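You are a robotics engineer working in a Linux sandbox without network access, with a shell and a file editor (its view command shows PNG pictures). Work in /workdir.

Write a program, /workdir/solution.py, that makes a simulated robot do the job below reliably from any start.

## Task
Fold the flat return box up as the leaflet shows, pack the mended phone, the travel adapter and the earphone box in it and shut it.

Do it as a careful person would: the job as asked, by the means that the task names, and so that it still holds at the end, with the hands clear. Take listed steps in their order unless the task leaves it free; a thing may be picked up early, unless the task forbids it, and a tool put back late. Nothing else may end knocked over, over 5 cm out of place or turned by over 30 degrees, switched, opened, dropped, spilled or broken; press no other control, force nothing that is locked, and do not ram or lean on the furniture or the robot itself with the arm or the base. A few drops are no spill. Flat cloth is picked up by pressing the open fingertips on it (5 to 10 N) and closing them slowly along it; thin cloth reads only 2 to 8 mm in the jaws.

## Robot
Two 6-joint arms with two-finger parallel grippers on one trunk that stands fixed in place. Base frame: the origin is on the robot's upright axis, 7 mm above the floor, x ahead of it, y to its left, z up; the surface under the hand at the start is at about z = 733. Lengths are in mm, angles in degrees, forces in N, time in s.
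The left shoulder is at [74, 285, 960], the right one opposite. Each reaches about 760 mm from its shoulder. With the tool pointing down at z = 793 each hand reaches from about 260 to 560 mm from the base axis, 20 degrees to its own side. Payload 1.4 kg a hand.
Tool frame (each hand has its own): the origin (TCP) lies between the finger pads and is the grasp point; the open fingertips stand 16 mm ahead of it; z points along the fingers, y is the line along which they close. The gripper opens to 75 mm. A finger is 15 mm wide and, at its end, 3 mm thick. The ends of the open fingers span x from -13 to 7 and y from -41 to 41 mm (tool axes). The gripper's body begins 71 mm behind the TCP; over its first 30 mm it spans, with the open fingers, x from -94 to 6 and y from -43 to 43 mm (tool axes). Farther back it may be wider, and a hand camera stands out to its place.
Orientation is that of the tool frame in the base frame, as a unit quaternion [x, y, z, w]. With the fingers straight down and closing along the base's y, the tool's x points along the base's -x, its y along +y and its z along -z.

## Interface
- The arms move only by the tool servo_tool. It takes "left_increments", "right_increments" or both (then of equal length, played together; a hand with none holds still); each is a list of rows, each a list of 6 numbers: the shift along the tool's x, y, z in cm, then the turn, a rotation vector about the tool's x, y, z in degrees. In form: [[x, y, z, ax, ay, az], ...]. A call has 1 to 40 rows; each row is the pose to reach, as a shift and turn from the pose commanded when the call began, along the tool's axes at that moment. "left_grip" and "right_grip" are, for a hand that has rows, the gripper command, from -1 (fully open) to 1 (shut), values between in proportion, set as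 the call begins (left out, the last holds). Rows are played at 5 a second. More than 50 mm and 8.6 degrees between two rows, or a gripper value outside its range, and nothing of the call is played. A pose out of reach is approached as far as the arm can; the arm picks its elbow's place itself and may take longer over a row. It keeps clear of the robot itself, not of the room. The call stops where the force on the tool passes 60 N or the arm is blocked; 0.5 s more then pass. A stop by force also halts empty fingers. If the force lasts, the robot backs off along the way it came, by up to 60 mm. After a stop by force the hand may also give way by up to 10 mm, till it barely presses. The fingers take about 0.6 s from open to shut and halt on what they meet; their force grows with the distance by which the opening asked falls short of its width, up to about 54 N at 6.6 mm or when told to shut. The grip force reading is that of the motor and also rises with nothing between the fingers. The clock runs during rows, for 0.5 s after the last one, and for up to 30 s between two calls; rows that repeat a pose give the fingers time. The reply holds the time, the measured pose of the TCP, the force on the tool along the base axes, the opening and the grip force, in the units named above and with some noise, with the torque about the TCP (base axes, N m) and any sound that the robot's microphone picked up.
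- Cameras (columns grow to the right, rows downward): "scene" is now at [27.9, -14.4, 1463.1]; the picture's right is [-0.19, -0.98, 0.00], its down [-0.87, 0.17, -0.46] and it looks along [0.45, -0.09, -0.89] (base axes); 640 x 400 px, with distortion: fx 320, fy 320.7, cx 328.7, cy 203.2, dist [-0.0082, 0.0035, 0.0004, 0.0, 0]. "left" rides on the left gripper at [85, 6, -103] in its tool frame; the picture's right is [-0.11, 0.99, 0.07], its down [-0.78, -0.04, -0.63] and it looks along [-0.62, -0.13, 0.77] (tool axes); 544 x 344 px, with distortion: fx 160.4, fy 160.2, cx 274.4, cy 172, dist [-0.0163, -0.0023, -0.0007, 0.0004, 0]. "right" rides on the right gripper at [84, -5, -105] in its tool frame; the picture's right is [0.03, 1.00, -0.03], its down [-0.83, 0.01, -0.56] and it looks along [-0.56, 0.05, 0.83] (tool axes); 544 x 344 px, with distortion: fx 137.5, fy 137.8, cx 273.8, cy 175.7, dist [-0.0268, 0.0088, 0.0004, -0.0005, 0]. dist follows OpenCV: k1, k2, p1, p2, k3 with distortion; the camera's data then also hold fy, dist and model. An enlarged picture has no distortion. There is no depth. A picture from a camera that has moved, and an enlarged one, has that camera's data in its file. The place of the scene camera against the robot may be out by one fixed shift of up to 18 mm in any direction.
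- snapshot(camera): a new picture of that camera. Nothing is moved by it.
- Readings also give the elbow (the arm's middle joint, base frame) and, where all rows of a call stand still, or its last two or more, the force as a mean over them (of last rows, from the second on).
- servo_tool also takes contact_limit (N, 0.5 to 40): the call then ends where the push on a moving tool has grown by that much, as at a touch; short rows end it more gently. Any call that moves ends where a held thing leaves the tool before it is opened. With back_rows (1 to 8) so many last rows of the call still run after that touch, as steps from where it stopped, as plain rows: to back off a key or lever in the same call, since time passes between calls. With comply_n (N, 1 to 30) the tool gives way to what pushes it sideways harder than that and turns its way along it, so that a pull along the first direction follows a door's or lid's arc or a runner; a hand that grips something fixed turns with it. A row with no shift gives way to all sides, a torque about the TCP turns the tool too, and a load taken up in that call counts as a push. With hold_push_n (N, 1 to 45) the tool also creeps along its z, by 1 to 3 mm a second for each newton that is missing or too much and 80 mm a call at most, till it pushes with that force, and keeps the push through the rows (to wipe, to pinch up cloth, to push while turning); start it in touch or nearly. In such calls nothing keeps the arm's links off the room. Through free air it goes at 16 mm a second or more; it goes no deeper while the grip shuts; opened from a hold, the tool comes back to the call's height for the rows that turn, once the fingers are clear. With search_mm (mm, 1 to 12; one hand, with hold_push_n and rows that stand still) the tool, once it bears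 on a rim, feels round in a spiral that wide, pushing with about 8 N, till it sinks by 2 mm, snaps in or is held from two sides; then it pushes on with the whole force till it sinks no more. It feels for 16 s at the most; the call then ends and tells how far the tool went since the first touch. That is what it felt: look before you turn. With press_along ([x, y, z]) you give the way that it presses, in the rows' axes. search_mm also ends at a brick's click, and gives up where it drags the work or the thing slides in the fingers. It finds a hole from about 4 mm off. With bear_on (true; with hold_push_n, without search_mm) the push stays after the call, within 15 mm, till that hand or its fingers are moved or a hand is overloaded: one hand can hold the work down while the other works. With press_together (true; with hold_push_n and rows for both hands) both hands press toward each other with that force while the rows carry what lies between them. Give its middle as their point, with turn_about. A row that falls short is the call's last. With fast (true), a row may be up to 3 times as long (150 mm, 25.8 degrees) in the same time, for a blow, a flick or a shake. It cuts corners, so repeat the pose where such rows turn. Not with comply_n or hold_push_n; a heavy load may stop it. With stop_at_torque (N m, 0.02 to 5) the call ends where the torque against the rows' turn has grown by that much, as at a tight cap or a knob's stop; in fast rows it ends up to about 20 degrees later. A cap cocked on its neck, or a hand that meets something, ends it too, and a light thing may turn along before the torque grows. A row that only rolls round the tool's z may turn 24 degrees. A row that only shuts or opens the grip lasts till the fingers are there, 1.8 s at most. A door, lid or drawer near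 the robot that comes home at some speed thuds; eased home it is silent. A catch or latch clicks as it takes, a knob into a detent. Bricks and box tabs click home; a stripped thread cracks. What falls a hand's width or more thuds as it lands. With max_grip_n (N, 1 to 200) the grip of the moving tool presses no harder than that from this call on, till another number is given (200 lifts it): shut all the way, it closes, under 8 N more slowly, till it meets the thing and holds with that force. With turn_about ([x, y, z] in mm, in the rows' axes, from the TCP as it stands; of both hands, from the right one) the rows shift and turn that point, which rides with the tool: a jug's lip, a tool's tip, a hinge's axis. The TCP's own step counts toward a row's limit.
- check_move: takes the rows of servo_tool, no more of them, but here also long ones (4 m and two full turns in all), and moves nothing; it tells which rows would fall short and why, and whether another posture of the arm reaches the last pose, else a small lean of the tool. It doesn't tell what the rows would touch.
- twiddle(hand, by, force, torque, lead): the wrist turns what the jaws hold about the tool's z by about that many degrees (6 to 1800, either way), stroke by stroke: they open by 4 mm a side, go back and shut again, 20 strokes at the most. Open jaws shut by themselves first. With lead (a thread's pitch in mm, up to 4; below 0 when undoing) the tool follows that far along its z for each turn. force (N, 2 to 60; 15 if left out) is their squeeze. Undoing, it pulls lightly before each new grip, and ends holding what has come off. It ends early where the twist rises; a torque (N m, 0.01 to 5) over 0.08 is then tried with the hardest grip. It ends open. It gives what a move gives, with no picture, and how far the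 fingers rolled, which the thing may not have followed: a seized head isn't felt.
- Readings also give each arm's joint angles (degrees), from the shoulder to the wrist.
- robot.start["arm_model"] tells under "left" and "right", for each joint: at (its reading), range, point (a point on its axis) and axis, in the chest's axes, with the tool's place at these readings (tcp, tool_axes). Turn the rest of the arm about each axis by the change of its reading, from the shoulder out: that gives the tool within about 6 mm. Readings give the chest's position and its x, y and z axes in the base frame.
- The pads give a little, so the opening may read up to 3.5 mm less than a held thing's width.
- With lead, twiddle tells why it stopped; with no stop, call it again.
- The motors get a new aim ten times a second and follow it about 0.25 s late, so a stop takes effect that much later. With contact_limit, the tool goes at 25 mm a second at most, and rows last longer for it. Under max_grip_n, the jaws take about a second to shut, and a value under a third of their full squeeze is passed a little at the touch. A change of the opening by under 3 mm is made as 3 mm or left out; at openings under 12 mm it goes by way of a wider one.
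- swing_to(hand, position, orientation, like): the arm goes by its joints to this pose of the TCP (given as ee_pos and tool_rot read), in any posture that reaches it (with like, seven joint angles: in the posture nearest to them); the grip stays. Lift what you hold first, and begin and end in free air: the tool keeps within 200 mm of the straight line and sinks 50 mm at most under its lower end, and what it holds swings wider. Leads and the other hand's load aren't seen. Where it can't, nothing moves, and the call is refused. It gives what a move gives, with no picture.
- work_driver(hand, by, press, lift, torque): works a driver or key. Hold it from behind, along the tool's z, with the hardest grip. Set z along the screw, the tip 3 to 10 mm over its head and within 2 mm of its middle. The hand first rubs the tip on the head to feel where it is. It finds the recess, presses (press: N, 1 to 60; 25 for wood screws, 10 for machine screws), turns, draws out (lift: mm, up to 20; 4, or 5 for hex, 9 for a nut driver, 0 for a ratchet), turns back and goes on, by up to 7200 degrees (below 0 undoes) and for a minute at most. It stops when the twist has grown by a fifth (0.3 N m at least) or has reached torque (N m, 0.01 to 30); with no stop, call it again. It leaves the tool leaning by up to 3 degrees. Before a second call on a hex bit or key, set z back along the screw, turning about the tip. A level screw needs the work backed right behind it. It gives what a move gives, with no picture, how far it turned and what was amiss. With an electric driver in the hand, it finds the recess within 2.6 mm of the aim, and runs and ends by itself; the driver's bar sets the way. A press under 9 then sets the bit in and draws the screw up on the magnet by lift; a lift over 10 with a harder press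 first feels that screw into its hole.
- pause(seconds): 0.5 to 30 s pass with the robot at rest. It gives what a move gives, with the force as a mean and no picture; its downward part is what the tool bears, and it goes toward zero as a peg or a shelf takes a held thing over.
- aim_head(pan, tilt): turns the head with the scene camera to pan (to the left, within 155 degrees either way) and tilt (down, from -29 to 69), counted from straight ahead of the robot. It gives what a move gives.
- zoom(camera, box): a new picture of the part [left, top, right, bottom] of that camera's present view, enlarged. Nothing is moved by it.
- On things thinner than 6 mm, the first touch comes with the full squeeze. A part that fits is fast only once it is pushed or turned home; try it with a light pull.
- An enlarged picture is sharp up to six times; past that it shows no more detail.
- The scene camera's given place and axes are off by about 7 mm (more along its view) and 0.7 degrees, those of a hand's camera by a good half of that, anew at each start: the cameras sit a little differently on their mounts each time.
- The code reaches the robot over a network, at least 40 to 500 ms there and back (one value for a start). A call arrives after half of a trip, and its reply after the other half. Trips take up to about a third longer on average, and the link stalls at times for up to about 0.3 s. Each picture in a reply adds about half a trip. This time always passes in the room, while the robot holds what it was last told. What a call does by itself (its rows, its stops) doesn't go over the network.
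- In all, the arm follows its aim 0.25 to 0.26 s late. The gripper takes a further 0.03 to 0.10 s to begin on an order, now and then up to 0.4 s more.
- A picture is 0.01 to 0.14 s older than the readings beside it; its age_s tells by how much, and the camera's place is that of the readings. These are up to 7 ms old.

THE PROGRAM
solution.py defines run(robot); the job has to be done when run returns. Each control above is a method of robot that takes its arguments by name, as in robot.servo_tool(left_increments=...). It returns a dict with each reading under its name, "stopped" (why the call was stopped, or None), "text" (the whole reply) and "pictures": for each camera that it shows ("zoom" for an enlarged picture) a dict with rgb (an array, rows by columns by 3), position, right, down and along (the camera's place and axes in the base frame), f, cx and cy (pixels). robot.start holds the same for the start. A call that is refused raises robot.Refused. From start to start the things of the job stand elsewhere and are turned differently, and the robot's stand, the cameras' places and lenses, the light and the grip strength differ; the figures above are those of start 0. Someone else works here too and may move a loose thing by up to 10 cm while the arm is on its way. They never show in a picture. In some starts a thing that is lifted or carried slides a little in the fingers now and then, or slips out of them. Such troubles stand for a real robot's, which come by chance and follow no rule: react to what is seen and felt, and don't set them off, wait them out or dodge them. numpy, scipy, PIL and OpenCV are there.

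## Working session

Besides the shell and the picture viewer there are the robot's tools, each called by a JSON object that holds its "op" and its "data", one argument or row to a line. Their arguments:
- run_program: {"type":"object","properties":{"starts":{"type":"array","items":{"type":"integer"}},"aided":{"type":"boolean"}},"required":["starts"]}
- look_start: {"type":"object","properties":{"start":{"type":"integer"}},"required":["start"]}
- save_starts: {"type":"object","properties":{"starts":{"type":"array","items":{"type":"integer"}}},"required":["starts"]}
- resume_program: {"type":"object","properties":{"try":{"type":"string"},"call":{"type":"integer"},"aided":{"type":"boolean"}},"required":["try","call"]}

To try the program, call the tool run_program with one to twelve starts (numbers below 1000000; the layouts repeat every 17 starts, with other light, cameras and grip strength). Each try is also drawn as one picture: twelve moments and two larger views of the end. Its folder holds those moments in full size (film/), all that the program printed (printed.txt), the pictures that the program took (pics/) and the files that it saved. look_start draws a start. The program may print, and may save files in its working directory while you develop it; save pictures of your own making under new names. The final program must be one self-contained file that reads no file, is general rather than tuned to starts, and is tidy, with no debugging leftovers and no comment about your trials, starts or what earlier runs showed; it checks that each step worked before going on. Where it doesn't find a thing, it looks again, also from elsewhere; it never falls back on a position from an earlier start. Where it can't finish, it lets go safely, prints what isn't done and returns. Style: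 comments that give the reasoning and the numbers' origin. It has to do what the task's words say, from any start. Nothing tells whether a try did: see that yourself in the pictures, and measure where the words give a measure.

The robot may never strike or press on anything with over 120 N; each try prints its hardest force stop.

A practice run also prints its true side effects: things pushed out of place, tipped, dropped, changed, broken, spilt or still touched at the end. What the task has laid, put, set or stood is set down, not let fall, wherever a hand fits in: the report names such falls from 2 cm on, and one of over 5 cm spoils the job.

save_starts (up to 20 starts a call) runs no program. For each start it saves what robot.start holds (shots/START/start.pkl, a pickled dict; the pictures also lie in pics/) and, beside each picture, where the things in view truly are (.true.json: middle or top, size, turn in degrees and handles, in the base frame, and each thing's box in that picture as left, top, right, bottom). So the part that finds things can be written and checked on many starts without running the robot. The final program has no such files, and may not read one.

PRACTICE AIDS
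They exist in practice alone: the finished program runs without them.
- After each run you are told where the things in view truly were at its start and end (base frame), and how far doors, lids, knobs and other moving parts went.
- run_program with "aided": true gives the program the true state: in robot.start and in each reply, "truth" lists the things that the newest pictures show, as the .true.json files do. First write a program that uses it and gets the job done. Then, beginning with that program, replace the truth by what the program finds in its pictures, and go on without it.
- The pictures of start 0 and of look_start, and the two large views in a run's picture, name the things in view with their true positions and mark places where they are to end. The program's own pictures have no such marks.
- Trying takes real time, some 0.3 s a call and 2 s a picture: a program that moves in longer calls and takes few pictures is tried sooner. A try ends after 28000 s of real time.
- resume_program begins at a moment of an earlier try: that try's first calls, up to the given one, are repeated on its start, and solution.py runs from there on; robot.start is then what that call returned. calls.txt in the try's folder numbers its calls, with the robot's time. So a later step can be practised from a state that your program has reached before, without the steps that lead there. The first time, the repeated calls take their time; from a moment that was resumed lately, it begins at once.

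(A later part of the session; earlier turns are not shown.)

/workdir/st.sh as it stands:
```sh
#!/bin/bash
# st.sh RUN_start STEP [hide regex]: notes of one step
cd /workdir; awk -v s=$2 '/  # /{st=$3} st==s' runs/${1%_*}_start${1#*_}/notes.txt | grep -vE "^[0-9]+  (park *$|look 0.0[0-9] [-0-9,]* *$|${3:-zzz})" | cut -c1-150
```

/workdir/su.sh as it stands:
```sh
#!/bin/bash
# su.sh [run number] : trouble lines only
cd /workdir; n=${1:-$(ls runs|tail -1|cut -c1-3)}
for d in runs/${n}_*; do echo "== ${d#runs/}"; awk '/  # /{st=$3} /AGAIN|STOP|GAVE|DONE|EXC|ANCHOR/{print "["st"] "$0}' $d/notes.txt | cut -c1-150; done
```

{"op": "run_program", "data": {
  "starts": [34,35,36,39,21,27],
  "aided": true
}}

```text
start 34: the program ran to its end; ended at 996 s after 384 calls; force stops 0; side effects: none; picture: runs/094_start34/film.png
truly, at the start (base frame, mm): flat return box middle [382.0, 5.0, 735.0], turned -134.0 degrees; mended phone middle [324.0, 227.0, 742.0], turned 143.0 degrees; flat return box inside top [383.0, 4.0, 736.0], turned -134.0 degrees; travel adapter middle [528.0, -341.0, 745.0], turned 60.0 degrees; earphone box middle [386.0, -300.0, 743.0], turned -143.0 degrees; flat return box right front ear middle [232.0, -11.0, 735.0], turned to -0.0 degrees (shut 90.0, open 0.0); flat return box front wall middle [313.0, 72.0, 735.0], turned to -0.0 degrees (shut 90.0, open 0.0); flat return box wall top middle [293.0, 91.0, 735.0], turned to -0.0 degrees (shut 90.0, open 0.0); flat return box inner wall middle [273.0, 110.0, 735.0], turned to -0.0 degrees (shut 90.0, open 0.0); flat return box right side middle [302.0, -79.0, 735.0], turned to 0.0 degrees (shut 90.0, open 0.0); flat return box left front ear middle [393.0, 156.0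, 735.0], turned to -0.0 degrees (shut 90.0, open 0.0); flat return box right back ear middle [371.0, -145.0, 735.0], turned to 0.0 degrees (shut 90.0, open 0.0); flat return box back wall middle [452.0, -62.0, 735.0], turned to -0.0 degrees (shut 90.0, open 0.0); flat return box left side middle [463.0, 88.0, 735.0], turned to 0.0 degrees (shut 90.0, open 0.0); flat return box right lid wing middle [446.0, -203.0, 735.0], turned to 0.0 degrees (shut 90.0, open 0.0); flat return box left back ear middle [532.0, 22.0, 735.0], turned to 0.0 degrees (shut 90.0, open 0.0)
truly, at the end (base frame, mm): flat return box middle [394.0, 1.0, 735.0], turned -92.0 degrees; mended phone middle [434.0, 9.0, 745.0], turned 88.0 degrees; flat return box inside top [396.0, 1.0, 736.0], turned -92.0 degrees; travel adapter middle [374.0, 35.0, 748.0], turned 87.0 degrees; earphone box middle [386.0, -300.0, 743.0], turned -143.0 degrees; blue charging lead middle [325.0, 347.0, 736.0]; green charging lead middle [322.0, 496.0, 736.0]; narrow green plug middle [410.0, 443.0, 737.0], turned -97.0 degrees; narrow blue plug middle [422.0, 335.0, 737.0], turned -84.0 degrees; wide blue plug middle [438.0, 354.0, 738.0], turned -93.0 degrees; wide green plug middle [440.0, 508.0, 738.0], turned -96.0 degrees; flat return box right side middle [391.0, -90.0, 760.0], turned to 91.6 degrees (shut 90.0, open 0.0); flat return box left side middle [397.0, 93.0, 760.0], turned to 89.7 degrees (shut 90.0, open 0.0); charger switch middle [545.0, 575.0, 796.0], slid to 0.0 (shut 0.0, open 14.0); flat return box wall top middle [326.0, 3.0, 784.0], turned to 92.5 degrees (shut 90.0, open 0.0); flat return box right back ear middle [461.0, -65.0, 759.0], turned to 87.9 degrees (shut 90.0, open 0.0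)
truly, parts that move: flat return box right front ear turns from 90 (shut) to 0 (open) degrees: -0 at the start, -76.3 to 149.7 on the way, 89.6 at the end; flat return box front wall turns from 90 (shut) to 0 (open) degrees: -0 at the start, -0 to 90.6 on the way, 89.4 at the end; flat return box wall top turns from 90 (shut) to 0 (open) degrees: -0 at the start, -0.1 to 98.3 on the way, 92.5 at the end; flat return box inner wall turns from 90 (shut) to 0 (open) degrees: -0 at the start, -0 to 106.8 on the way, 86.7 at the end; flat return box right side turns from 90 (shut) to 0 (open) degrees: 0 at the start, 0 to 160.3 on the way, 91.6 at the end; flat return box left front ear turns from 90 (shut) to 0 (open) degrees: -0 at the start, -76.3 to 147.7 on the way, 89.6 at the end; flat return box right back ear turns from 90 (shut) to 0 (open) degrees: 0 at the start, -76.3 to 149 on the way, 87.9 at the end; flat return box back wall turns from 90 (shut) to 0 (open) degrees: -0 at the start, -0.1 to 90.5 on the way, 40.2 at the end

start 35: the program ran to its end; ended at 1251 s after 451 calls; force stops 0; side effects: none; picture: runs/094_start35/film.png
truly, at the start (base frame, mm): flat return box middle [310.0, -123.0, 737.0], turned -98.0 degrees; mended phone middle [352.0, 131.0, 744.0], turned 75.0 degrees; flat return box inside top [312.0, -123.0, 738.0], turned -98.0 degrees; travel adapter middle [547.0, -345.0, 746.0], turned -109.0 degrees; earphone box middle [257.0, -358.0, 746.0], turned -44.0 degrees; flat return box left front ear middle [230.0, 6.0, 737.0], turned to -0.0 degrees (shut 90.0, open 0.0); flat return box left side middle [327.0, -8.0, 737.0], turned to 0.0 degrees (shut 90.0, open 0.0); flat return box front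 wall middle [215.0, -109.0, 737.0], turned to -0.0 degrees (shut 90.0, open 0.0); flat return box right side middle [293.0, -238.0, 737.0], turned to 0.0 degrees (shut 90.0, open 0.0); flat return box wall top middle [187.0, -105.0, 737.0], turned to -0.0 degrees (shut 90.0, open 0.0); flat return box left back ear middle [421.0, -22.0, 737.0], turned to 0.0 degrees (shut 90.0, open 0.0); flat return box inner wall middle [160.0, -102.0, 737.0], turned to -0.0 degrees (shut 90.0, open 0.0); flat return box right front ear middle [197.0, -224.0, 737.0], turned to -0.0 degrees (shut 90.0, open 0.0); flat return box right back ear middle [388.0, -252.0, 737.0], turned to 0.0 degrees (shut 90.0, open 0.0); flat return box back wall middle [405.0, -137.0, 737.0], turned to -0.0 degrees (shut 90.0, open 0.0); flat return box right lid wing middle [483.0, -255.0, 737.0], turned to 0.0 degrees (shut 90.0, open 0.0)
truly, at the end (base frame, mm): flat return box middle [328.0, 195.0, 737.0], turned -40.0 degrees; mended phone middle [313.0, 222.0, 747.0], turned 146.0 degrees; flat return box inside top [329.0, 196.0, 738.0], turned -40.0 degrees; travel adapter middle [256.0, 198.0, 749.0], turned -40.0 degrees; earphone box middle [332.0, 141.0, 749.0], turned 139.0 degrees; flat return box left lid wing middle [330.0, 331.0, 832.0], turned to 92.6 degrees (shut 90.0, open 0.0); flat return box lid flap middle [400.0, 280.0, 890.0], turned to 104.3 degrees (shut 90.0, open 0.0); flat return box left back ear middle [323.0, 288.0, 761.0], turned to 90.6 degrees (shut 90.0, open 0.0); flat return box left side middle [258.0, 254.0, 761.0], turned to 89.9 degrees (shut 90.0, open 0.0); flat return box lid middle [407.0, 289.0, 826.0], turned to 54.3 degrees (shut 90.0, open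 0.0); green charging lead middle [382.0, 336.0, 737.0]; blue charging lead middle [385.0, 324.0, 739.0]; flat return box back wall middle [388.0, 266.0, 748.0], turned to 28.7 degrees (shut 90.0, open 0.0); flat return box left front ear middle [237.0, 183.0, 761.0], turned to 89.6 degrees (shut 90.0, open 0.0); flat return box wall top middle [284.0, 142.0, 786.0], turned to 91.3 degrees (shut 90.0, open 0.0); flat return box right lid wing middle [463.0, 219.0, 832.0], turned to 87.1 degrees (shut 90.0, open 0.0)
truly, parts that move: flat return box left front ear turns from 90 (shut) to 0 (open) degrees: -0 at the start, -75.2 to 149.2 on the way, 89.6 at the end; flat return box left side turns from 90 (shut) to 0 (open) degrees: 0 at the start, 0 to 160 on the way, 89.9 at the end; flat return box front wall turns from 90 (shut) to 0 (open) degrees: -0 at the start, -0 to 90.6 on the way, 89.4 at the end; flat return box right side turns from 90 (shut) to 0 (open) degrees: 0 at the start, 0 to 159.9 on the way, 90.3 at the end; flat return box wall top turns from 90 (shut) to 0 (open) degrees: -0 at the start, -0 to 98.3 on the way, 91.3 at the end; flat return box left back ear turns from 90 (shut) to 0 (open) degrees: 0 at the start, -75.2 to 152.7 on the way, 90.6 at the end; flat return box inner wall turns from 90 (shut) to 0 (open) degrees: -0 at the start, -0 to 109.1 on the way, 87.8 at the end; flat return box right front ear turns from 90 (shut) to 0 (open) degrees: -0 at the start, -75 to 149.6 on the way, 89.6 at the end

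start 36: the program ran to its end; ended at 715 s after 292 calls; force stops 1, the hardest at 112 N; side effects: none; picture: runs/094_start36/film.png
truly, at the start (base frame, mm): flat return box middle [473.0, -197.0, 738.0], turned -112.0 degrees; mended phone middle [441.0, 160.0, 746.0], turned -11.0 degrees; flat return box inside top [474.0, -197.0, 740.0], turned -112.0 degrees; travel adapter middle [414.0, -424.0, 747.0], turned -8.0 degrees; earphone box middle [538.0, -420.0, 748.0], turned 22.0 degrees; flat return box right front ear middle [339.0, -269.0, 738.0], turned to -0.0 degrees (shut 90.0, open 0.0); flat return box inner wall middle [332.0, -141.0, 738.0], turned to -0.0 degrees (shut 90.0, open 0.0); flat return box wall top middle [357.0, -151.0, 738.0], turned to -0.0 degrees (shut 90.0, open 0.0); flat return box front wall middle [383.0, -161.0, 738.0], turned to -0.0 degrees (shut 90.0, open 0.0); flat return box right side middle [430.0, -305.0, 738.0], turned to 0.0 degrees (shut 90.0, open 0.0); flat return box left front ear middle [424.0, -53.0, 738.0], turned to -0.0 degrees (shut 90.0, open 0.0); flat return box right back ear middle [519.0, -340.0, 738.0], turned to 0.0 degrees (shut 90.0, open 0.0); flat return box left side middle [515.0, -89.0, 738.0], turned to 0.0 degrees (shut 90.0, open 0.0); flat return box back wall middle [562.0, -232.0, 738.0], turned to -0.0 degrees (shut 90.0, open 0.0); blue charging lead middle [446.0, 239.0, 739.0]; flat return box right lid wing middle [611.0, -365.0, 738.0], turned to 0.0 degrees (shut 90.0, open 0.0)
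truly, at the end (base frame, mm): flat return box middle [508.0, -20.0, 739.0], turned -87.0 degrees; mended phone middle [441.0, 175.0, 746.0], turned -5.0 degrees; flat return box inside top [510.0, -20.0, 740.0], turned -87.0 degrees; travel adapter middle [414.0, -424.0, 747.0], turned -8.0 degrees; earphone box middle [538.0, -420.0, 748.0], turned 22.0 degrees; green charging lead middle [457.0, 357.0, 739.0]; blue charging lead middle [446.0, 239.0, 739.0]; wide green plug middle [540.0, 412.0, 741.0], turned -90.0 degrees; wide blue plug middle [531.0, 247.0, 741.0], turned -127.0 degrees; flat return box right front ear middle [436.0, -95.0, 769.0], turned to 73.1 degrees (shut 90.0, open 0.0); narrow green plug middle [576.0, 321.0, 741.0], turned -109.0 degrees; flat return box inner wall middle [373.0, -28.0, 785.0], turned to 1.0 degrees (shut 90.0, open 0.0); narrow blue plug middle [561.0, 218.0, 741.0], turned -92.0 degrees; flat return box right side middle [514.0, -117.0, 763.0], turned to 76.4 degrees (shut 90.0, open 0.0); flat return box left front ear middle [426.0, 48.0, 770.0], turned to 70.1 degrees (shut 90.0, open 0.0); flat return box wall top middle [392.0, -27.0, 765.0], turned to 15.3 degrees (shut 90.0, open 0.0)
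truly, parts that move: flat return box right front ear turns from 90 (shut) to 0 (open) degrees: -0 at the start, -73.7 to 151.8 on the way, 73.1 at the end; flat return box inner wall turns from 90 (shut) to 0 (open) degrees: -0 at the start, -0 to 11.7 on the way, 1 at the end; flat return box wall top turns from 90 (shut) to 0 (open) degrees: -0 at the start, -0 to 36.4 on the way, 15.3 at the end; flat return box front wall turns from 90 (shut) to 0 (open) degrees: -0 at the start, -0 to 79 on the way, 29.4 at the end; flat return box right side turns from 90 (shut) to 0 (open) degrees: 0 at the start, 0 to 159.6 on the way, 76.4 at the end; flat return box left front ear turns from 90 (shut) to 0 (open) degrees: -0 at the start, -74.8 to 150.9 on the way, 70.1 at the end; flat return box right back ear turns from 90 (shut) to 0 (open) degrees: 0 at the start, -73.6 to 151.5 on the way, 87.8 at the end; flat return box left side turns from 90 (shut) to 0 (open) degrees: 0 at the start, 0 to 159.9 on the way, 71.8 at the end

start 39: the program ran to its end; ended at 1342 s after 533 calls; force stops 0; side effects: none; picture: runs/094_start39/film.png
truly, at the start (base frame, mm): flat return box middle [364.0, 8.0, 745.0], turned -112.0 degrees; mended phone middle [567.0, 168.0, 752.0], turned 152.0 degrees; flat return box inside top [366.0, 7.0, 746.0], turned -112.0 degrees; travel adapter middle [549.0, -271.0, 755.0], turned -110.0 degrees; earphone box middle [350.0, -296.0, 753.0], turned 165.0 degrees; flat return box wall top middle [249.0, 55.0, 745.0], turned to -0.0 degrees (shut 90.0, open 0.0); flat return box inner wall middle [224.0, 66.0, 745.0], turned to -0.0 degrees (shut 90.0, open 0.0); flat return box front wall middle [275.0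, 45.0, 745.0], turned to -0.0 degrees (shut 90.0, open 0.0); flat return box left front ear middle [318.0, 152.0, 745.0], turned to -0.0 degrees (shut 90.0, open 0.0); flat return box right back ear middle [409.0, -135.0, 745.0], turned to 0.0 degrees (shut 90.0, open 0.0); flat return box right side middle [320.0, -99.0, 745.0], turned to 0.0 degrees (shut 90.0, open 0.0); flat return box left side middle [408.0, 116.0, 745.0], turned to 0.0 degrees (shut 90.0, open 0.0); flat return box right front ear middle [230.0, -62.0, 745.0], turned to -0.0 degrees (shut 90.0, open 0.0); flat return box right lid wing middle [500.0, -162.0, 745.0], turned to 0.0 degrees (shut 90.0, open 0.0); flat return box back wall middle [453.0, -28.0, 745.0], turned to -0.0 degrees (shut 90.0, open 0.0); flat return box left back ear middle [497.0, 79.0, 745.0], turned to 0.0 degrees (shut 90.0, open 0.0)
truly, at the end (base frame, mm): flat return box middle [376.0, -8.0, 745.0], turned -93.0 degrees; mended phone middle [406.0, 4.0, 755.0], turned 91.0 degrees; flat return box inside top [378.0, -8.0, 746.0], turned -93.0 degrees; travel adapter middle [343.0, 25.0, 758.0], turned -88.0 degrees; earphone box middle [349.0, -54.0, 756.0], turned -93.0 degrees; blue charging lead middle [345.0, 339.0, 746.0]; green charging lead middle [330.0, 478.0, 746.0]; wide blue plug middle [443.0, 345.0, 748.0], turned -96.0 degrees; narrow green plug middle [435.0, 473.0, 747.0], turned -51.0 degrees; narrow blue plug middle [455.0, 324.0, 747.0], turned -91.0 degrees; wide green plug middle [426.0, 515.0, 748.0], turned -97.0 degrees; flat return box right side middle [371.0, -98.0, 770.0], turned to 91.6 degrees (shut 90.0, open 0.0); flat return box left side middle [382.0, 84.0, 770.0], turned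 to 89.4 degrees (shut 90.0, open 0.0); flat return box right lid wing middle [455.0, -101.0, 844.0], turned to 83.8 degrees (shut 90.0, open 0.0); flat return box left lid wing middle [465.0, 76.0, 844.0], turned to 85.0 degrees (shut 90.0, open 0.0); flat return box right back ear middle [442.0, -75.0, 769.0], turned to 88.0 degrees (shut 90.0, open 0.0)
truly, parts that move: flat return box wall top turns from 90 (shut) to 0 (open) degrees: -0 at the start, -0 to 98.3 on the way, 91.7 at the end; flat return box inner wall turns from 90 (shut) to 0 (open) degrees: -0 at the start, -0 to 107.2 on the way, 87.5 at the end; flat return box front wall turns from 90 (shut) to 0 (open) degrees: -0 at the start, -0 to 90.5 on the way, 89.4 at the end; flat return box left front ear turns from 90 (shut) to 0 (open) degrees: -0 at the start, -74 to 149.7 on the way, 89.6 at the end; flat return box right back ear turns from 90 (shut) to 0 (open) degrees: 0 at the start, -73.6 to 150.3 on the way, 88 at the end; flat return box right side turns from 90 (shut) to 0 (open) degrees: 0 at the start, 0 to 159.5 on the way, 91.6 at the end; flat return box left side turns from 90 (shut) to 0 (open) degrees: 0 at the start, 0 to 159.7 on the way, 89.4 at the end; flat return box right front ear turns from 90 (shut) to 0 (open) degrees: -0 at the start, -73.6 to 151 on the way, 89.6 at the end

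start 21: the program ran to its end; ended at 1270 s after 542 calls; force stops 0; side effects: none; picture: runs/094_start21/film.png
truly, at the start (base frame, mm): flat return box middle [418.0, -38.0, 739.0], turned -88.0 degrees; mended phone middle [517.0, 209.0, 746.0], turned -16.0 degrees; flat return box inside top [419.0, -38.0, 741.0], turned -88.0 degrees; travel adapter middle [469.0, -274.0, 749.0], turned 77.0 degrees; earphone box middle [380.0, -263.0, 748.0], turned -22.0 degrees; flat return box left front ear middle [316.0, 74.0, 739.0], turned to -0.0 degrees (shut 90.0, open 0.0); flat return box inner wall middle [266.0, -43.0, 739.0], turned to -0.0 degrees (shut 90.0, open 0.0); flat return box wall top middle [294.0, -42.0, 739.0], turned to -0.0 degrees (shut 90.0, open 0.0); flat return box front wall middle [322.0, -41.0, 739.0], turned to -0.0 degrees (shut 90.0, open 0.0); flat return box left side middle [414.0, 78.0, 739.0], turned to 0.0 degrees (shut 90.0, open 0.0); flat return box right front ear middle [324.0, -157.0, 739.0], turned to -0.0 degrees (shut 90.0, open 0.0); flat return box right side middle [422.0, -154.0, 739.0], turned to 0.0 degrees (shut 90.0, open 0.0); flat return box left back ear middle [509.0, 81.0, 739.0], turned to 0.0 degrees (shut 90.0, open 0.0); blue charging lead middle [332.0, 285.0, 740.0]; narrow blue plug middle [436.0, 229.0, 742.0], turned -77.0 degrees; flat return box back wall middle [514.0, -35.0, 739.0], turned to -0.0 degrees (shut 90.0, open 0.0)
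truly, at the end (base frame, mm): flat return box middle [273.0, -6.0, 739.0], turned -87.0 degrees; mended phone middle [310.0, 0.0, 749.0], turned -88.0 degrees; flat return box inside top [274.0, -6.0, 741.0], turned -87.0 degrees; travel adapter middle [258.0, 43.0, 752.0], turned 92.0 degrees; earphone box middle [258.0, -52.0, 751.0], turned 92.0 degrees; blue charging lead middle [332.0, 285.0, 740.0]; green charging lead middle [353.0, 463.0, 740.0]; narrow green plug middle [426.0, 401.0, 742.0], turned -122.0 degrees; wide blue plug middle [431.0, 330.0, 742.0], turned -89.0 degrees; wide green plug middle [474.0, 462.0, 742.0], turned -86.0 degrees; narrow blue plug middle [436.0, 229.0, 742.0], turned -77.0 degrees; flat return box right side middle [277.0, -98.0, 764.0], turned to 90.0 degrees (shut 90.0, open 0.0); flat return box right lid wing middle [399.0, -88.0, 828.0], turned to 87.1 degrees (shut 90.0, open 0.0); flat return box left side middle [268.0, 85.0, 764.0], turned to 90.2 degrees (shut 90.0, open 0.0); flat return box left lid wing middle [390.0, 87.0, 828.0], turned to 88.6 degrees (shut 90.0, open 0.0); flat return box right front ear middle [207.0, -72.0, 764.0], turned to 89.6 degrees (shut 90.0, open 0.0)
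truly, parts that move: flat return box left front ear turns from 90 (shut) to 0 (open) degrees: -0 at the start, -76.8 to 145.5 on the way, 89.6 at the end; flat return box inner wall turns from 90 (shut) to 0 (open) degrees: -0 at the start, -0 to 109.7 on the way, 87.5 at the end; flat return box wall top turns from 90 (shut) to 0 (open) degrees: -0 at the start, -0 to 98.3 on the way, 91.7 at the end; flat return box front wall turns from 90 (shut) to 0 (open) degrees: -0 at the start, -0 to 90.6 on the way, 89.4 at the end; flat return box left side turns from 90 (shut) to 0 (open) degrees: 0 at the start, 0 to 160.5 on the way, 90.2 at the end; flat return box right front ear turns from 90 (shut) to 0 (open) degrees: -0 at the start, -77.3 to 151.8 on the way, 89.6 at the end; flat return box right side turns from 90 (shut) to 0 (open) degrees: 0 at the start, 0 to 160.6 on the way, 90 at the end; flat return box left back ear turns from 90 (shut) to 0 (open) degrees: 0 at the start, -76.8 to 149.7 on the way, 87.1 at the end

start 27: the program ran to its end; ended at 1500 s after 591 calls; force stops 0; side effects: none; picture: runs/094_start27/film.png
truly, at the start (base frame, mm): flat return box middle [434.0, -66.0, 748.0], turned 84.0 degrees; mended phone middle [362.0, 169.0, 755.0], turned 157.0 degrees; flat return box inside top [432.0, -66.0, 750.0], turned 84.0 degrees; travel adapter middle [319.0, -244.0, 757.0], turned -5.0 degrees; earphone box middle [388.0, -363.0, 757.0], turned 171.0 degrees; flat return box right lid wing middle [257.0, 60.0, 748.0], turned to 0.0 degrees (shut 90.0, open 0.0); flat return box right back ear middle [352.0, 60.0, 748.0], turned to 0.0 degrees (shut 90.0, open 0.0); flat return box lid middle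 [248.0, -45.0, 748.0], turned to -0.0 degrees (shut 90.0, open 0.0); flat return box back wall middle [338.0, -55.0, 748.0], turned to -0.0 degrees (shut 90.0, open 0.0); flat return box lid flap middle [162.0, -36.0, 748.0], turned to -0.0 degrees (shut 90.0, open 0.0); flat return box left back ear middle [326.0, -171.0, 748.0], turned to 0.0 degrees (shut 90.0, open 0.0); flat return box left lid wing middle [233.0, -150.0, 748.0], turned to 0.0 degrees (shut 90.0, open 0.0); flat return box right side middle [447.0, 50.0, 748.0], turned to 0.0 degrees (shut 90.0, open 0.0); flat return box left side middle [421.0, -181.0, 748.0], turned to 0.0 degrees (shut 90.0, open 0.0); narrow blue plug middle [417.0, 205.0, 750.0], turned -117.0 degrees; blue charging lead middle [318.0, 275.0, 749.0]
truly, at the end (base frame, mm): flat return box middle [272.0, -133.0, 748.0], turned -59.0 degrees; mended phone middle [305.0, -85.0, 759.0], turned 127.0 degrees; flat return box inside top [274.0, -132.0, 750.0], turned -59.0 degrees; travel adapter middle [239.0, -97.0, 760.0], turned 127.0 degrees; earphone box middle [291.0, -140.0, 760.0], turned -54.0 degrees; green charging lead middle [324.0, 472.0, 749.0]; blue charging lead middle [318.0, 275.0, 749.0]; narrow green plug middle [390.0, 409.0, 750.0], turned -139.0 degrees; flat return box right side middle [319.0, -212.0, 773.0], turned to 89.4 degrees (shut 90.0, open 0.0); wide blue plug middle [417.0, 336.0, 751.0], turned -62.0 degrees; flat return box wall top middle [213.0, -168.0, 797.0], turned to 91.8 degrees (shut 90.0, open 0.0); flat return box front wall middle [210.0, -169.0, 773.0], turned to 89.4 degrees (shut 90.0, open 0.0); flat return box inner wall middle [217.0, -166.0, 773.0], turned to 87.3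 degrees (shut 90.0, open 0.0); wide green plug middle [441.0, 447.0, 751.0], turned -110.0 degrees; narrow blue plug middle [417.0, 205.0, 750.0], turned -117.0 degrees; flat return box right back ear middle [373.0, -149.0, 773.0], turned to 68.3 degrees (shut 90.0, open 0.0)
truly, parts that move: flat return box right lid wing turns from 90 (shut) to 0 (open) degrees: 0 at the start, 0 to 163.5 on the way, 82.7 at the end; flat return box right back ear turns from 90 (shut) to 0 (open) degrees: 0 at the start, -74.8 to 144.8 on the way, 68.3 at the end; flat return box lid turns from 90 (shut) to 0 (open) degrees: -0 at the start, -2.1 to 98.5 on the way, 45.1 at the end; flat return box back wall turns from 90 (shut) to 0 (open) degrees: -0 at the start, -0.1 to 90.5 on the way, 4.1 at the end; flat return box lid flap turns from 90 (shut) to 0 (open) degrees: -0 at the start, -0 to 129.3 on the way, 76.8 at the end; flat return box left back ear turns from 90 (shut) to 0 (open) degrees: 0 at the start, -76.2 to 145.5 on the way, 81.4 at the end; flat return box left lid wing turns from 90 (shut) to 0 (open) degrees: 0 at the start, 0 to 163.1 on the way, 87.9 at the end; flat return box right side turns from 90 (shut) to 0 (open) degrees: 0 at the start, 0 to 159.9 on the way, 89.4 at the end
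```

```bash
cd /workdir && ./su.sh
```

```text
== 094_start21
[13] 313 AGAIN pack the phone is not in the fingers
[16] 437 AGAIN shut the flap has not gone in
[16] 494 AGAIN shut the lid has slipped from the finger
[16] 541 AGAIN shut the flap has not gone in
[16] 541 GAVE UP 16 shutting the lid
== 094_start27
[1] 78 STOP None ['row 9 (row 9: the arm would meet the other arm; short by 12.0 mm and 0.0 degrees)']
[1] 80 STOP stopped in row 3 (left hand): the arm was blocked (hand on the other arm); the commanded pose is now the measured one []
[1] 88 AGAIN side_up a move was cut short: out of reach
[1] 98 STOP None ['row 8 (row 8: the arm would meet the other arm; short by 3.0 mm and 0.0 degrees)']
[1] 99 STOP None ['row 1 (row 1: the arm would meet the other arm; short by 7.0 mm and 1.0 degrees)']
[1] 102 STOP None ['row 2 (row 2: the arm would meet the other arm; short by 14.0 mm and 1.0 degrees)']
[1] 111 AGAIN side_up a move was cut short: out of reach
[7] 215 STOP None ["row 4 (row 4: the arm would meet the robot's body; short by 7.0 mm and 0.0 degrees)"]
[7] 216 STOP None ["row 1 (row 1: the arm would meet the robot's body; short by 9.0 mm and 1.0 degrees)"]
[7] 217 STOP None ["row 1 (row 1: the arm would meet the robot's body; short by 8.0 mm and 1.0 degrees)"]
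[7] 225 AGAIN front_up a move was cut short: out of reach
[16] 515 AGAIN shut it did not hold
[16] 555 STOP None ['row 3 (row 3: the arm would meet the other arm; short by 4.0 mm and 1.0 degrees)']
[16] 559 STOP None ['row 7 (row 7: the arm would meet the other arm; short by 8.0 mm and 0.0 degrees)']
[16] 567 AGAIN shut a move was cut short: out of reach
[16] 590 AGAIN shut the box does not look as it should
[16] 590 GAVE UP 16 shutting the lid
== 094_start34
[14] 360 AGAIN pack it did not hold
[14] 375 AGAIN pack the box does not look as it should
[14] 383 AGAIN pack the box does not look as it should
[14] 383 GAVE UP 14 packing the travel adapter
== 094_start35
[6] 138 AGAIN ear_in it did not hold
[16] 426 AGAIN shut it did not hold
[16] 439 AGAIN shut the box does not look as it should
[16] 450 AGAIN shut the box does not look as it should
[16] 450 GAVE UP 16 shutting the lid
== 094_start36
[7] 202 AGAIN front_up the front wall does not close
[7] 226 STOP stopped in row 8 (right hand): the force on the tool passed its limit at 112 N (the readings are from after the stop); the commanded pose
[7] 237 AGAIN front_up a move was cut short: stopped in row 8 (right hand): the force on the tool passed its limit at 112 N (the readings are from aft
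[7] 291 AGAIN front_up the box does not look as it should
[7] 291 GAVE UP 7 rolling the front wall over
== 094_start39
[14] 371 AGAIN pack the box does not look as it should
[16] 445 AGAIN shut it did not hold
[16] 492 AGAIN shut the box does not look as it should
[16] 532 AGAIN shut the lid has slipped from the finger
[16] 532 GAVE UP 16 shutting the lid
```

```bash
cd /workdir && for s in 21 35 39 27; do echo == $s; ./st.sh 094_$s 16 | awk '{print} /AGAIN/{exit}'; done; ls runs/094_*/ck_16*
```

```text
== 21
397  # 16 shut 420,-4,-1
400  look 0.09 2,0,0 rock 0/0 back 43/43 lid 1/0 flap 52/58
403  stop r -81,-6,3 F -3,-3,16 
404  astride l 184,9,104 F -2,0,0 w72 
405  swing l -5,12,140 F 3,-1,2 w72 lid=24 
408  swing l -45,13,121 F 2,-1,2 w72 lid=50 rbe=90 BOX -3,0,0 phone@33,10,12 y-89 t0 ta@-21,53,14 y89 t0 eb@-19,-41,14 y90 t0 
410 LOOK! 0.01 1,0,0 back 92/43 lid 48/50 flap 61/58
414  stop r 94,-6,3 F -1,-2,14 back=90 lbe=90 
415  tuck -50,10,114 l -51,11,111 F -1,1,1 w72 lid=59 
418  tuck -39,10,110 l -38,10,107 F -1,0,1 w50 flap=62 BOX -8,0,0 phone@34,10,12 y-89 t0 ta@-20,53,14 y90 t0 eb@-18,-41,14 y90 t0 
421  tuck -33,10,101 l -31,10,102 F 0,-1,3 w48 back=84 lid=67 flap=78 BOX -5,0,0 phone@33,10,12 y-89 t0 ta@-21,52,14 y90 t0 eb@-19,-42,14 y90 t0 
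424  tuck -27,10,95 l -28,13,91 F -2,1,1 w48 lid=71 flap=94 BOX -4,1,0 phone@34,9,12 y-89 t0 
425  tuck -24,10,88 l -21,11,87 F -4,1,2 w48 flap=116 BOX -4,1,0 ta@-20,52,14 y89 t0 
426  in -30,10,65 l -17,9,74 F -5,1,4 w47 lid=74 flap=131 BOX -3,0,0 eb@-19,-41,14 y90 t0 
427  in -30,10,65 l -17,9,73 F -4,2,4 w48 BOX -3,0,0 
428  in -30,10,65 l -18,10,72 F -3,-1,5 w48 BOX -3,0,0 
428 AT shut:1384 tuck:1458
434  park back=50 lid=41 flap=72 lbe=87 rbe=88 BOX -14,-7,-7 phone@34,10,12 y-89 t0 ta@-21,53,14 y89 t0 eb@-18,-42,14 y90 t0 
435  look 0.30 2,-1,1
436 LOOK! 0.26 138,2,1
437 LOOK! 0.07 44,9,2 front 9/89 top 72/92 inner 27/87 back 27/50 lid 81/41 flap 101/72 ls 106/90 lfe 46/90 lbe -20/87 lw 110/89 rs 80/91 rfe 4/90 rbe
437 AGAIN shut the flap has not gone in
== 35
378  # 16 shut 421,-68,0
381  look 0.08 0,1,0 rock 0/0 back 41/42 lid 2/0 flap 52/58
384  stop r -84,-6,2 F -2,0,12 
385  astride l 186,8,112 F 0,0,2 w72 
386  swing l -6,12,140 F 4,-2,1 w72 lid=23 
389  swing l -44,14,120 F 1,-1,0 w72 lid=50 
391 LOOK! 0.01 -1,1,1 back 92/42 lid 48/50 flap 65/58
395  stop r 91,-7,0 F 2,1,13 back=90 
398  tuck -50,10,114 l -50,8,116 F 0,0,0 w72 lid=57 
401  tuck -39,10,110 l -37,9,110 F -1,1,2 w50 flap=63 
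404  tuck -33,10,101 l -33,12,99 F -2,1,1 w47 lid=63 flap=81 
407  tuck -27,10,95 l -9,5,102 F -1,-1,2 w47 lid=49 flap=129 
410  tuck -25,10,88 l -5,7,92 F 1,-2,3 w47 flap=136 
411  in -30,10,65 l -16,7,71 F 0,-2,5 w48 lid=66 
412  in -30,10,65 l -16,8,69 F 2,-4,4 w48 
414  stop off l -15,7,71 F 0,-1,2 w47 
415  on lid l 5,4,96 F -2,5,12 w48 back=76 lid=60 rock=5 phone@38,12,16 y92 t5 ta@-22,36,23 y-90 t5 eb@-19,-38,22 y90 t5 
417  down l 40,0,100 F 0,4,22 w21 back=54 lid=65 flap=161 lbe=88 rock=0 BOX -3,-4,2 phone@40,12,12 y92 t0 ta@-16,38,14 y-91 t0 eb@-18,-37,14 y90 t0 
418  down l 39,1,92 F 3,2,27 w19 flap=164 lbe=94 rbe=92 BOX -3,-4,2 
419  press l 38,1,92 F 5,1,28 w19 lbe=101 rbe=100 BOX -4,-4,1 phone@31,12,12 y91 t0 
421  free l 39,8,225 F 1,-1,-2 w19 back=-6 lid=24 flap=157 lbe=91 rbe=89 rock=40 BOX -26,4,2 phone@14,13,59 y94 t40 ta@-26,36,28 y-90 t40 eb@-19,-39,3
422  park BOX -22,3,-2 phone@14,13,58 y95 t40 ta@-25,37,27 y-90 t40 
425 LOOK! 0.70 13,-95,-40 back 95/9 lid 35/95 flap 30/166
426 LOOK! 0.01 1,3,0 back 30/9 lid 76/95 flap 74/166
426 AGAIN shut it did not hold
== 39
404  # 16 shut 421,-15,-1
407 LOOK! 0.06 1,0,-1 rock 0/0 back 37/43 lid 10/0 flap 52/58
410  stop r -86,-7,-2 F -2,-1,14 
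411  astride l 183,8,113 F 3,0,0 w72 
412  swing l -4,10,142 F 3,-1,1 w72 lid=20 phone@35,10,12 y91 t0 eb@-22,-42,12 y-90 t0 
415  swing l -43,12,123 F 1,-1,1 w72 lid=47 BOX -4,0,1 ta@-22,37,14 y-92 t0 eb@-22,-41,12 y-90 t0 
417 LOOK! 0.01 1,0,-1 back 92/43 lid 46/47 flap 61/58
421  stop r 91,-6,-1 F 0,-1,16 back=90 lbe=90 phone@35,10,12 y90 t0 
422  tuck -50,10,114 l -52,11,111 F -2,1,1 w72 lid=58 
425  tuck -39,10,110 l -40,11,107 F -2,2,2 w50 back=87 lid=61 flap=68 BOX -10,0,1 phone@37,10,12 y91 t0 ta@-22,36,14 y-91 t0 eb@-22,-42,12 y-90 t0 
428  tuck -33,10,101 l -29,9,103 F -1,-2,2 w48 back=85 lid=64 flap=93 BOX -6,-1,1 phone@36,10,12 y91 t0 ta@-22,36,14 y-91 t0 eb@-22,-42,12 y-90 t0 
431  tuck -27,10,95 l -26,12,92 F -2,1,1 w48 lid=69 flap=104 BOX -5,1,0 phone@37,9,12 y91 t0 ta@-21,35,14 y-91 t0 eb@-23,-43,12 y-90 t0 
432  tuck -24,10,88 l -23,13,87 F -4,1,3 w48 flap=115 BOX -5,1,0 
433  in -30,10,65 l -29,15,58 F -3,1,1 w48 lid=85 flap=113 lw=88 phone@36,11,12 y91 t0 ta@-23,36,14 y-90 t0 eb@-22,-43,12 y-89 t0 
435  stop off l -32,15,56 F -1,-1,2 w48 flap=111 
436  on lid l -21,9,76 F -2,3,6 w50 lid=79 flap=97 BOX 10,-2,0 phone@36,9,12 y91 t0 ta@-24,35,14 y-91 t0 eb@-23,-43,12 y-90 t0 
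437  down l -20,8,72 F -6,5,18 w36 lid=83 flap=105 rock=3 BOX 16,-4,-1 phone@36,10,13 y91 t3 ta@-25,36,19 y-91 t3 eb@-23,-42,18 y-89 t3 
438  down l -20,11,57 F -6,3,23 w36 back=76 lid=93 rock=11 BOX 16,-4,-1 phone@38,10,18 y91 t11 ta@-21,37,32 y-91 t11 eb@-20,-42,31 y-90 t11 
439  press l -20,12,55 F -6,2,23 w36 BOX 19,-3,-2 phone@38,10,18 y91 t10 ta@-21,36,31 y-91 t10 eb@-20,-43,30 y-90 t10 
440  free l -17,15,202 F 0,0,-2 w20 back=83 lid=64 flap=65 rock=0 BOX 28,-2,-5 phone@38,10,12 y91 t0 ta@-22,36,14 y-91 t0 eb@-23,-43,12 y-90 t0 
441  park BOX 26,-2,-6 phone@38,10,12 y91 t0 ta@-23,36,14 y-91 t0 eb@-22,-43,12 y-90 t0 
444 LOOK! 0.22 -6,-1,-1 back 74/82 lid 71/62 flap 83/65
445 LOOK! 0.01 0,0,-1 back 83/82 lid 64/62 flap 83/65
445 AGAIN shut it did not hold
== 27
476  # 16 shut 419,-24,0
479  look 0.09 0,0,0 rock 0/0 back 42/43 lid -2/0 flap 52/58
482  stop r -83,-4,2 F -2,-3,18 
483  astride l 188,6,102 F 0,-1,1 w72 
484  swing l -5,10,144 F 2,0,1 w72 lid=20 ta@-21,28,14 y90 t0 
487  swing l -45,11,126 F 2,0,1 w72 lid=46 rbe=90 BOX -4,0,1 phone@41,6,12 y89 t0 ta@-20,28,14 y89 t0 eb@-21,-43,14 y-90 t0 
489 LOOK! 0.01 -1,0,0 back 92/43 lid 46/46 flap 53/58
493  stop r 90,-4,2 F -1,-1,14 back=90 lbe=90 
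494  tuck -50,10,114 l -52,11,112 F -1,1,1 w72 lid=58 ta@-20,28,14 y89 t0 
496  tuck -39,10,110 l -38,10,106 F -1,1,1 w50 lid=61 flap=64 phone@41,7,12 y89 t0 
497  tuck -33,10,101 l -30,11,101 F -2,0,2 w48 flap=95 
500  tuck -27,10,95 l -24,13,94 F -4,3,3 w48 lid=64 flap=117 phone@42,5,12 y89 t0 
503  tuck -25,10,88 l -26,13,87 F -5,3,4 w48 lid=67 
504  in -30,10,65 l -33,14,60 F -6,2,3 w48 lid=82 flap=114 
506  stop off l -35,14,57 F 1,-1,2 w48 ta@-19,28,14 y90 t0 
507  on lid l -13,4,85 F -3,3,8 w49 back=85 lid=72 flap=109 BOX 16,-6,0 phone@42,6,12 y89 t0 ta@-18,29,14 y89 t0 eb@-19,-43,14 y-90 t0 
508  down l 5,-4,91 F -5,4,22 w25 back=59 lid=90 flap=128 rock=28 BOX 18,-14,-1 phone@53,6,23 y90 t28 ta@20,28,42 y90 t28 eb@4,-44,51 y-89 t27 
509  down l 0,-2,81 F -6,4,28 w25 BOX 19,-14,-1 
510  press l -1,-2,80 F -5,3,26 w25 flap=126 BOX 20,-15,-2 eb@14,-43,43 y-90 t26 
511  free l 5,3,227 F -1,0,0 w20 back=52 lid=54 flap=77 lbe=87 rock=0 BOX -16,-8,-3 phone@46,7,12 y91 t0 ta@7,28,14 y91 t0 eb@3,-43,14 y-89 t0 
512  park BOX -16,-8,-3 
515  look 0.01 0,0,1 back 50/52 lid 58/54 flap 68/77
515 AGAIN shut it did not hold
runs/094_start21/ck_16_397.txt
runs/094_start27/ck_16_476.txt
runs/094_start35/ck_16_378.txt
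runs/094_start39/ck_16_404.txt
```

```bash
cd /workdir && cat src/model.py; ls runs/094_start39 runs/094_start39/film; ls; cat lk.py | head -30
```

```text
# ---------------------------------------------------------------- the box
# Box frame: origin on the table under the middle of the floor panel, x toward the lid, y to the left, z up.
# The die-cut (mm) was measured in enlarged pictures of the flat blank.
CARD = 3.0
HALF_X, HALF_Y, WALL = 71.5, 91.5, 49.2


def _both_halves(points):
    return points + [(x, -y) for x, y in points[::-1]]


def _panels():
    """name: (parent, a point of the crease, the axis of the fold, the flat outline counter-clockwise)."""
    p = {"floor": (None, None, None, _both_halves([(71.5, 91.5), (-71.5, 91.5)])),
         "front": ("floor", (-71.5, 0), EY, _both_halves([(-71.5, 92.8), (-120.7, 92.8)])),
         "top": ("front", (-120.7, 0), EY, _both_halves([(-120.7, 88.6), (-127.4, 88.6)])),
         "inner": ("top", (-127.4, 0), EY, _both_halves([(-127.4, 88.6), (-174.3, 85.6), (-174.3, 67.5), (-177.3, 65.5),
                                                         (-177.3, 35), (-174.3, 33)])),
         "back": ("floor", (71.5, 0), -EY, _both_halves([(121, 91.5), (71.5, 91.5)])),
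         "lid": ("back", (121, 0), -EY, _both_halves([(253.5, 87.2), (121, 87.2)])),
         "flap": ("lid", (253.5, 0), -EY, _both_halves([(293.5, 72), (253.5, 82)]))}
    for s, side in ((1, "left"), (-1, "right")):
        def half(points):
            return [(x, s * y) for x, y in points][::s]
        p[side + " side"] = ("floor", (0, s * 91.5), s * EX, half([(68.5, 91.5), (68.5, 140.6), (-68.5, 140.6), (-68.5, 91.5)]))
        p[side + " front ear"] = (side + " side", (-68.3, 0), EY,
                                  half([(-68.3, 94.7), (-68.3, 138.5), (-108.3, 138.5), (-128, 128.3), (-128, 94.7)]))
        p[side + " back ear"] = (side + " side", (68.3, 0), -EY,
                                 half([(125.3, 94.8), (125.3, 128.4), (105.7, 138.5), (68.3, 138.5), (68.3, 94.8)]))
        p[side + " wing"] = ("lid", (0, s * 87.2), s * EX,
                             half([(247.3, 87.2), (232.5, 127.7), (172.4, 127.7), (156.6, 120), (143.7, 111.5), (135, 103.5),
                                   (129, 94.5), (127.5, 87.2)]))
    return p


PANELS = _panels()
FOLDS = [n for n in PANELS if n != "floor"]
SLOTS = [[(-67, y0), (-67, y1), (-62.3, y1), (-62.3, y0)] for y0, y1 in ((32, 68.6), (-68.6, -32))]


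def panel_poses(angles):
    """Each panel's motion from its place in the flat blank, in the box frame.

    "rock" folds the back crease the other way round: the tray tips up and the back wall stays where it is.
    """
    out = {}
    for name, (parent, point, axis, _) in PANELS.items():
        if parent is None:
            out[name] = turn_about(EY, (HALF_X, 0, CARD / 2), angles.get("rock", 0.0))
        else:
            fold = turn_about(axis, (*point, CARD / 2), angles.get(name, 0.0))
            out[name] = fold if name == "back" else out[parent] @ fold
    return out


def _cut_edges(spacing=4.0):
    """Points along the cut edges of each panel, with their outward normals."""
    out = {}
    outlines = {n: np.array(v[3], np.float32) for n, v in PANELS.items()}
    for name, outline in outlines.items():
        rows = []
        for k, loop in enumerate([outline] + ([np.array(s) for s in SLOTS] if name == "floor" else [])):
            for a, b in zip(loop, np.roll(loop, -1, 0)):
                length = np.linalg.norm(b - a)
                normal = np.array([b[1] - a[1], a[0] - b[0]]) / length
                count = int((length - 3) / spacing)
                for i in range(count):
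                    p = a + (b - a) * (0.5 + (i - (count - 1) / 2) * spacing / length)
                    probe = tuple(float(v) for v in p + 0.8 * normal)
                    if k or all(cv2.pointPolygonTest(o, probe, False) < 0 for o in outlines.values()):
                        rows.append([*p, CARD / 2, *normal, 0])
        out[name] = np.array(rows).reshape(-1, 6)
    return out


CUT_EDGES = _cut_edges()
CORNERS = {name: np.array([(*p, z) for p in panel[3] for z in (0, CARD)]) for name, panel in PANELS.items()}

# Sizes (mm) are those in the pictures and vary by some percent; the adapter's is that of its body.
# share: the part of its outline that shows its colour. squeeze: N, least for the light carton.
Item = namedtuple("Item", "name size colour share squeeze pins match")
PHONE = Item("phone", (111, 46, 17), "blue", 0.25, 22, 0, 1.5)
ADAPTER = Item("travel adapter", (51, 36, 22), "white", 0.6, 22, 21, 1.8)
EARPHONES = Item("earphone box", (64, 44, 20), "orange", 0.6, 10, 0, 1.5)
runs/094_start39:
calls.txt
ck_01_68.txt
ck_02_87.txt
ck_03_107.txt
ck_04_113.txt
ck_05_122.txt
ck_06_133.txt
ck_07_142.txt
ck_08_205.txt
ck_09_226.txt
ck_10_251.txt
ck_11_277.txt
ck_12_285.txt
ck_13_300.txt
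ck_14_343.txt
ck_15_373.txt
ck_16_404.txt
film
film.png
log.pkl
looks.pkl
notes.txt
pics
printed.txt
solution.py

runs/094_start39/film:
00_0s.png
01_36s.png
02_72s.png
03_139s.png
04_203s.png
05_302s.png
06_431s.png
07_602s.png
08_793s.png
09_977s.png
10_1148s.png
11_1342s.png
__pycache__
an1.py
b.sh
cal1.py
cal2.py
cal3.py
cal4.py
cal5.py
dry.py
ed.py
exp
geo.py
lay.py
lg.py
lk.py
mk.sh
mont.py
off.py
old
ortho.py
pics
reach.py
runs
scan.py
sh.sh
shots
solution.py
src
st.sh
start0
stops.py
su.sh
t.py
t1.py
t2.py
t3.py
t4.py
t5.py
t6.py
tr.py
"""re-run looks offline: looks(run) yields (record, sights)"""
from t3 import *
def looks(run):
    P=[(f,load(f)) for f in sorted(glob.glob(run+'/pics/*.png'))]; i=0
    for r in pickle.load(open(run+'/looks.pkl','rb')):
        S=[]
        for k,(given,pose_) in enumerate(r['views']):
            c=[j for j,(f,v) in enumerate(P) if np.abs(v.given-given).max()<1e-3 and (j>=i if k==0 else j<i)]
            if not c: c=[min(range(len(P)),key=lambda j:np.abs((P[j][1].given-given)*[100,100,100,1]).max()+99*(j<i if k==0 else j>=i))]
            j=c[0] if k==0 else c[-1]; f,v=P[j]; v.pose=pose_; name=f[:-4].split('_')[-1]
            if k==0: i=j+1
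            S.append(Sight(v,*r['pal']['scene' if name=='zoom' else name]))
        yield r,S
def draw(s,box,angles,col,im=None,names=None):
    im=np.ascontiguousarray(np.uint8(s.view.rgb[...,::-1])) if im is None else im
    for n,t in panel_poses(angles).items():
        if names is None or n in names: cv2.polylines(im,[np.int32(s.view.project(apply(box@t,CORNERS[n][1::2])))],True,col,1)
    return im
if __name__=='__main__':
    for r,S in looks(sys.argv[1]):
        if r['n']==int(sys.argv[2]):
            ims=[draw(s,r['box'],r['angles'],(0,0,255),names=r['folds'] or None) for s in S]
            cv2.imwrite('pics/a.png',np.hstack([cv2.resize(m,None,fx=344/m.shape[0],fy=344/m.shape[0],interpolation=cv2.INTER_AREA) for m in ims]))
            for n in sys.argv[3:]:
                for s in S: print([round(float(s.box_score(r['box'],{**r['angles'],n:a},list(r['folds']))),2) for a in range(-15,106,15)])
```

```bash
cd /workdir && ./st.sh 083_21 16; grep -n "truly" -A0 runs/083_start21/*.txt | head -3 | cut -c1-300
```

```text
414  # 16 shut 420,-7,-2
417  look 0.09 2,1,-1 rock 0/0 back 43/43 lid 2/0 flap 52/58
420  stop r -82,-5,3 F 1,1,10 
421  astride l 182,9,106 F 1,0,1 w72 
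422  swing l -4,12,140 F 3,-1,1 w72 back=90 lid=23 lbe=90 
425  swing l -44,13,122 F 1,0,1 w72 lid=48 rbe=90 BOX -5,0,1 phone@35,11,12 y-90 t0 ta@-20,34,14 y-90 t0 eb@-18,-44,14 y89 t0 
427  look 0.01 0,0,0 back 92/90 lid 47/48 flap 60/58
431  stop r 93,-7,3 F 1,-2,17 
433  tuck -50,10,114 l -51,11,112 F -1,1,0 w72 lid=60 
434  tuck -39,10,110 l -40,8,109 F -2,1,1 w50 BOX -7,0,0 phone@36,11,12 y-90 t0 ta@-19,34,14 y-90 t0 eb@-17,-44,14 y89 t0 
436  tuck -33,10,101 l -29,9,100 F 0,0,1 w47 back=84 lid=67 flap=83 BOX -4,0,0 phone@36,11,12 y-90 t0 ta@-20,34,14 y-90 t0 eb@-17,-44,14 y89 t0 
439  tuck -27,10,95 l -24,10,94 F -2,0,1 w48 flap=105 BOX -4,0,0 
440  tuck -24,10,88 l -24,11,86 F -2,0,3 w48 lid=72 flap=110 BOX -3,0,-1 
441  in -30,10,65 l -30,13,63 F -3,0,2 w48 back=87 lid=85 flap=114 phone@36,11,12 y-90 t0 ta@-20,34,14 y-90 t0 eb@-17,-44,14 y89 t0 
443  stop off l -36,16,58 F -1,-1,1 w48 lid=88 flap=99 rw=91 
444  on lid l -25,17,53 F 0,1,2 w47 back=89 lid=94 flap=86 lw=90 BOX 15,0,-1 phone@34,12,12 y-90 t0 ta@-22,34,14 y-89 t0 eb@-20,-44,14 y90 t0 
445  down l -30,18,49 F 0,2,11 w20 BOX 15,0,-1 
446  down l -32,20,48 F 1,2,19 w20 BOX 15,0,-1 
447  down l -34,23,46 F 2,2,22 w20 BOX 15,0,-1 
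448  press l -34,22,46 F 1,1,22 w20 BOX 15,0,-1 
449  free l -34,23,193 F 0,-1,-1 w20 BOX 15,0,-1 
450  park BOX 15,0,-1 
453 LOOK! 0.01 0,0,0 back 89/88 lid 93/95 flap 67/85
453 DONE
456  end 
```

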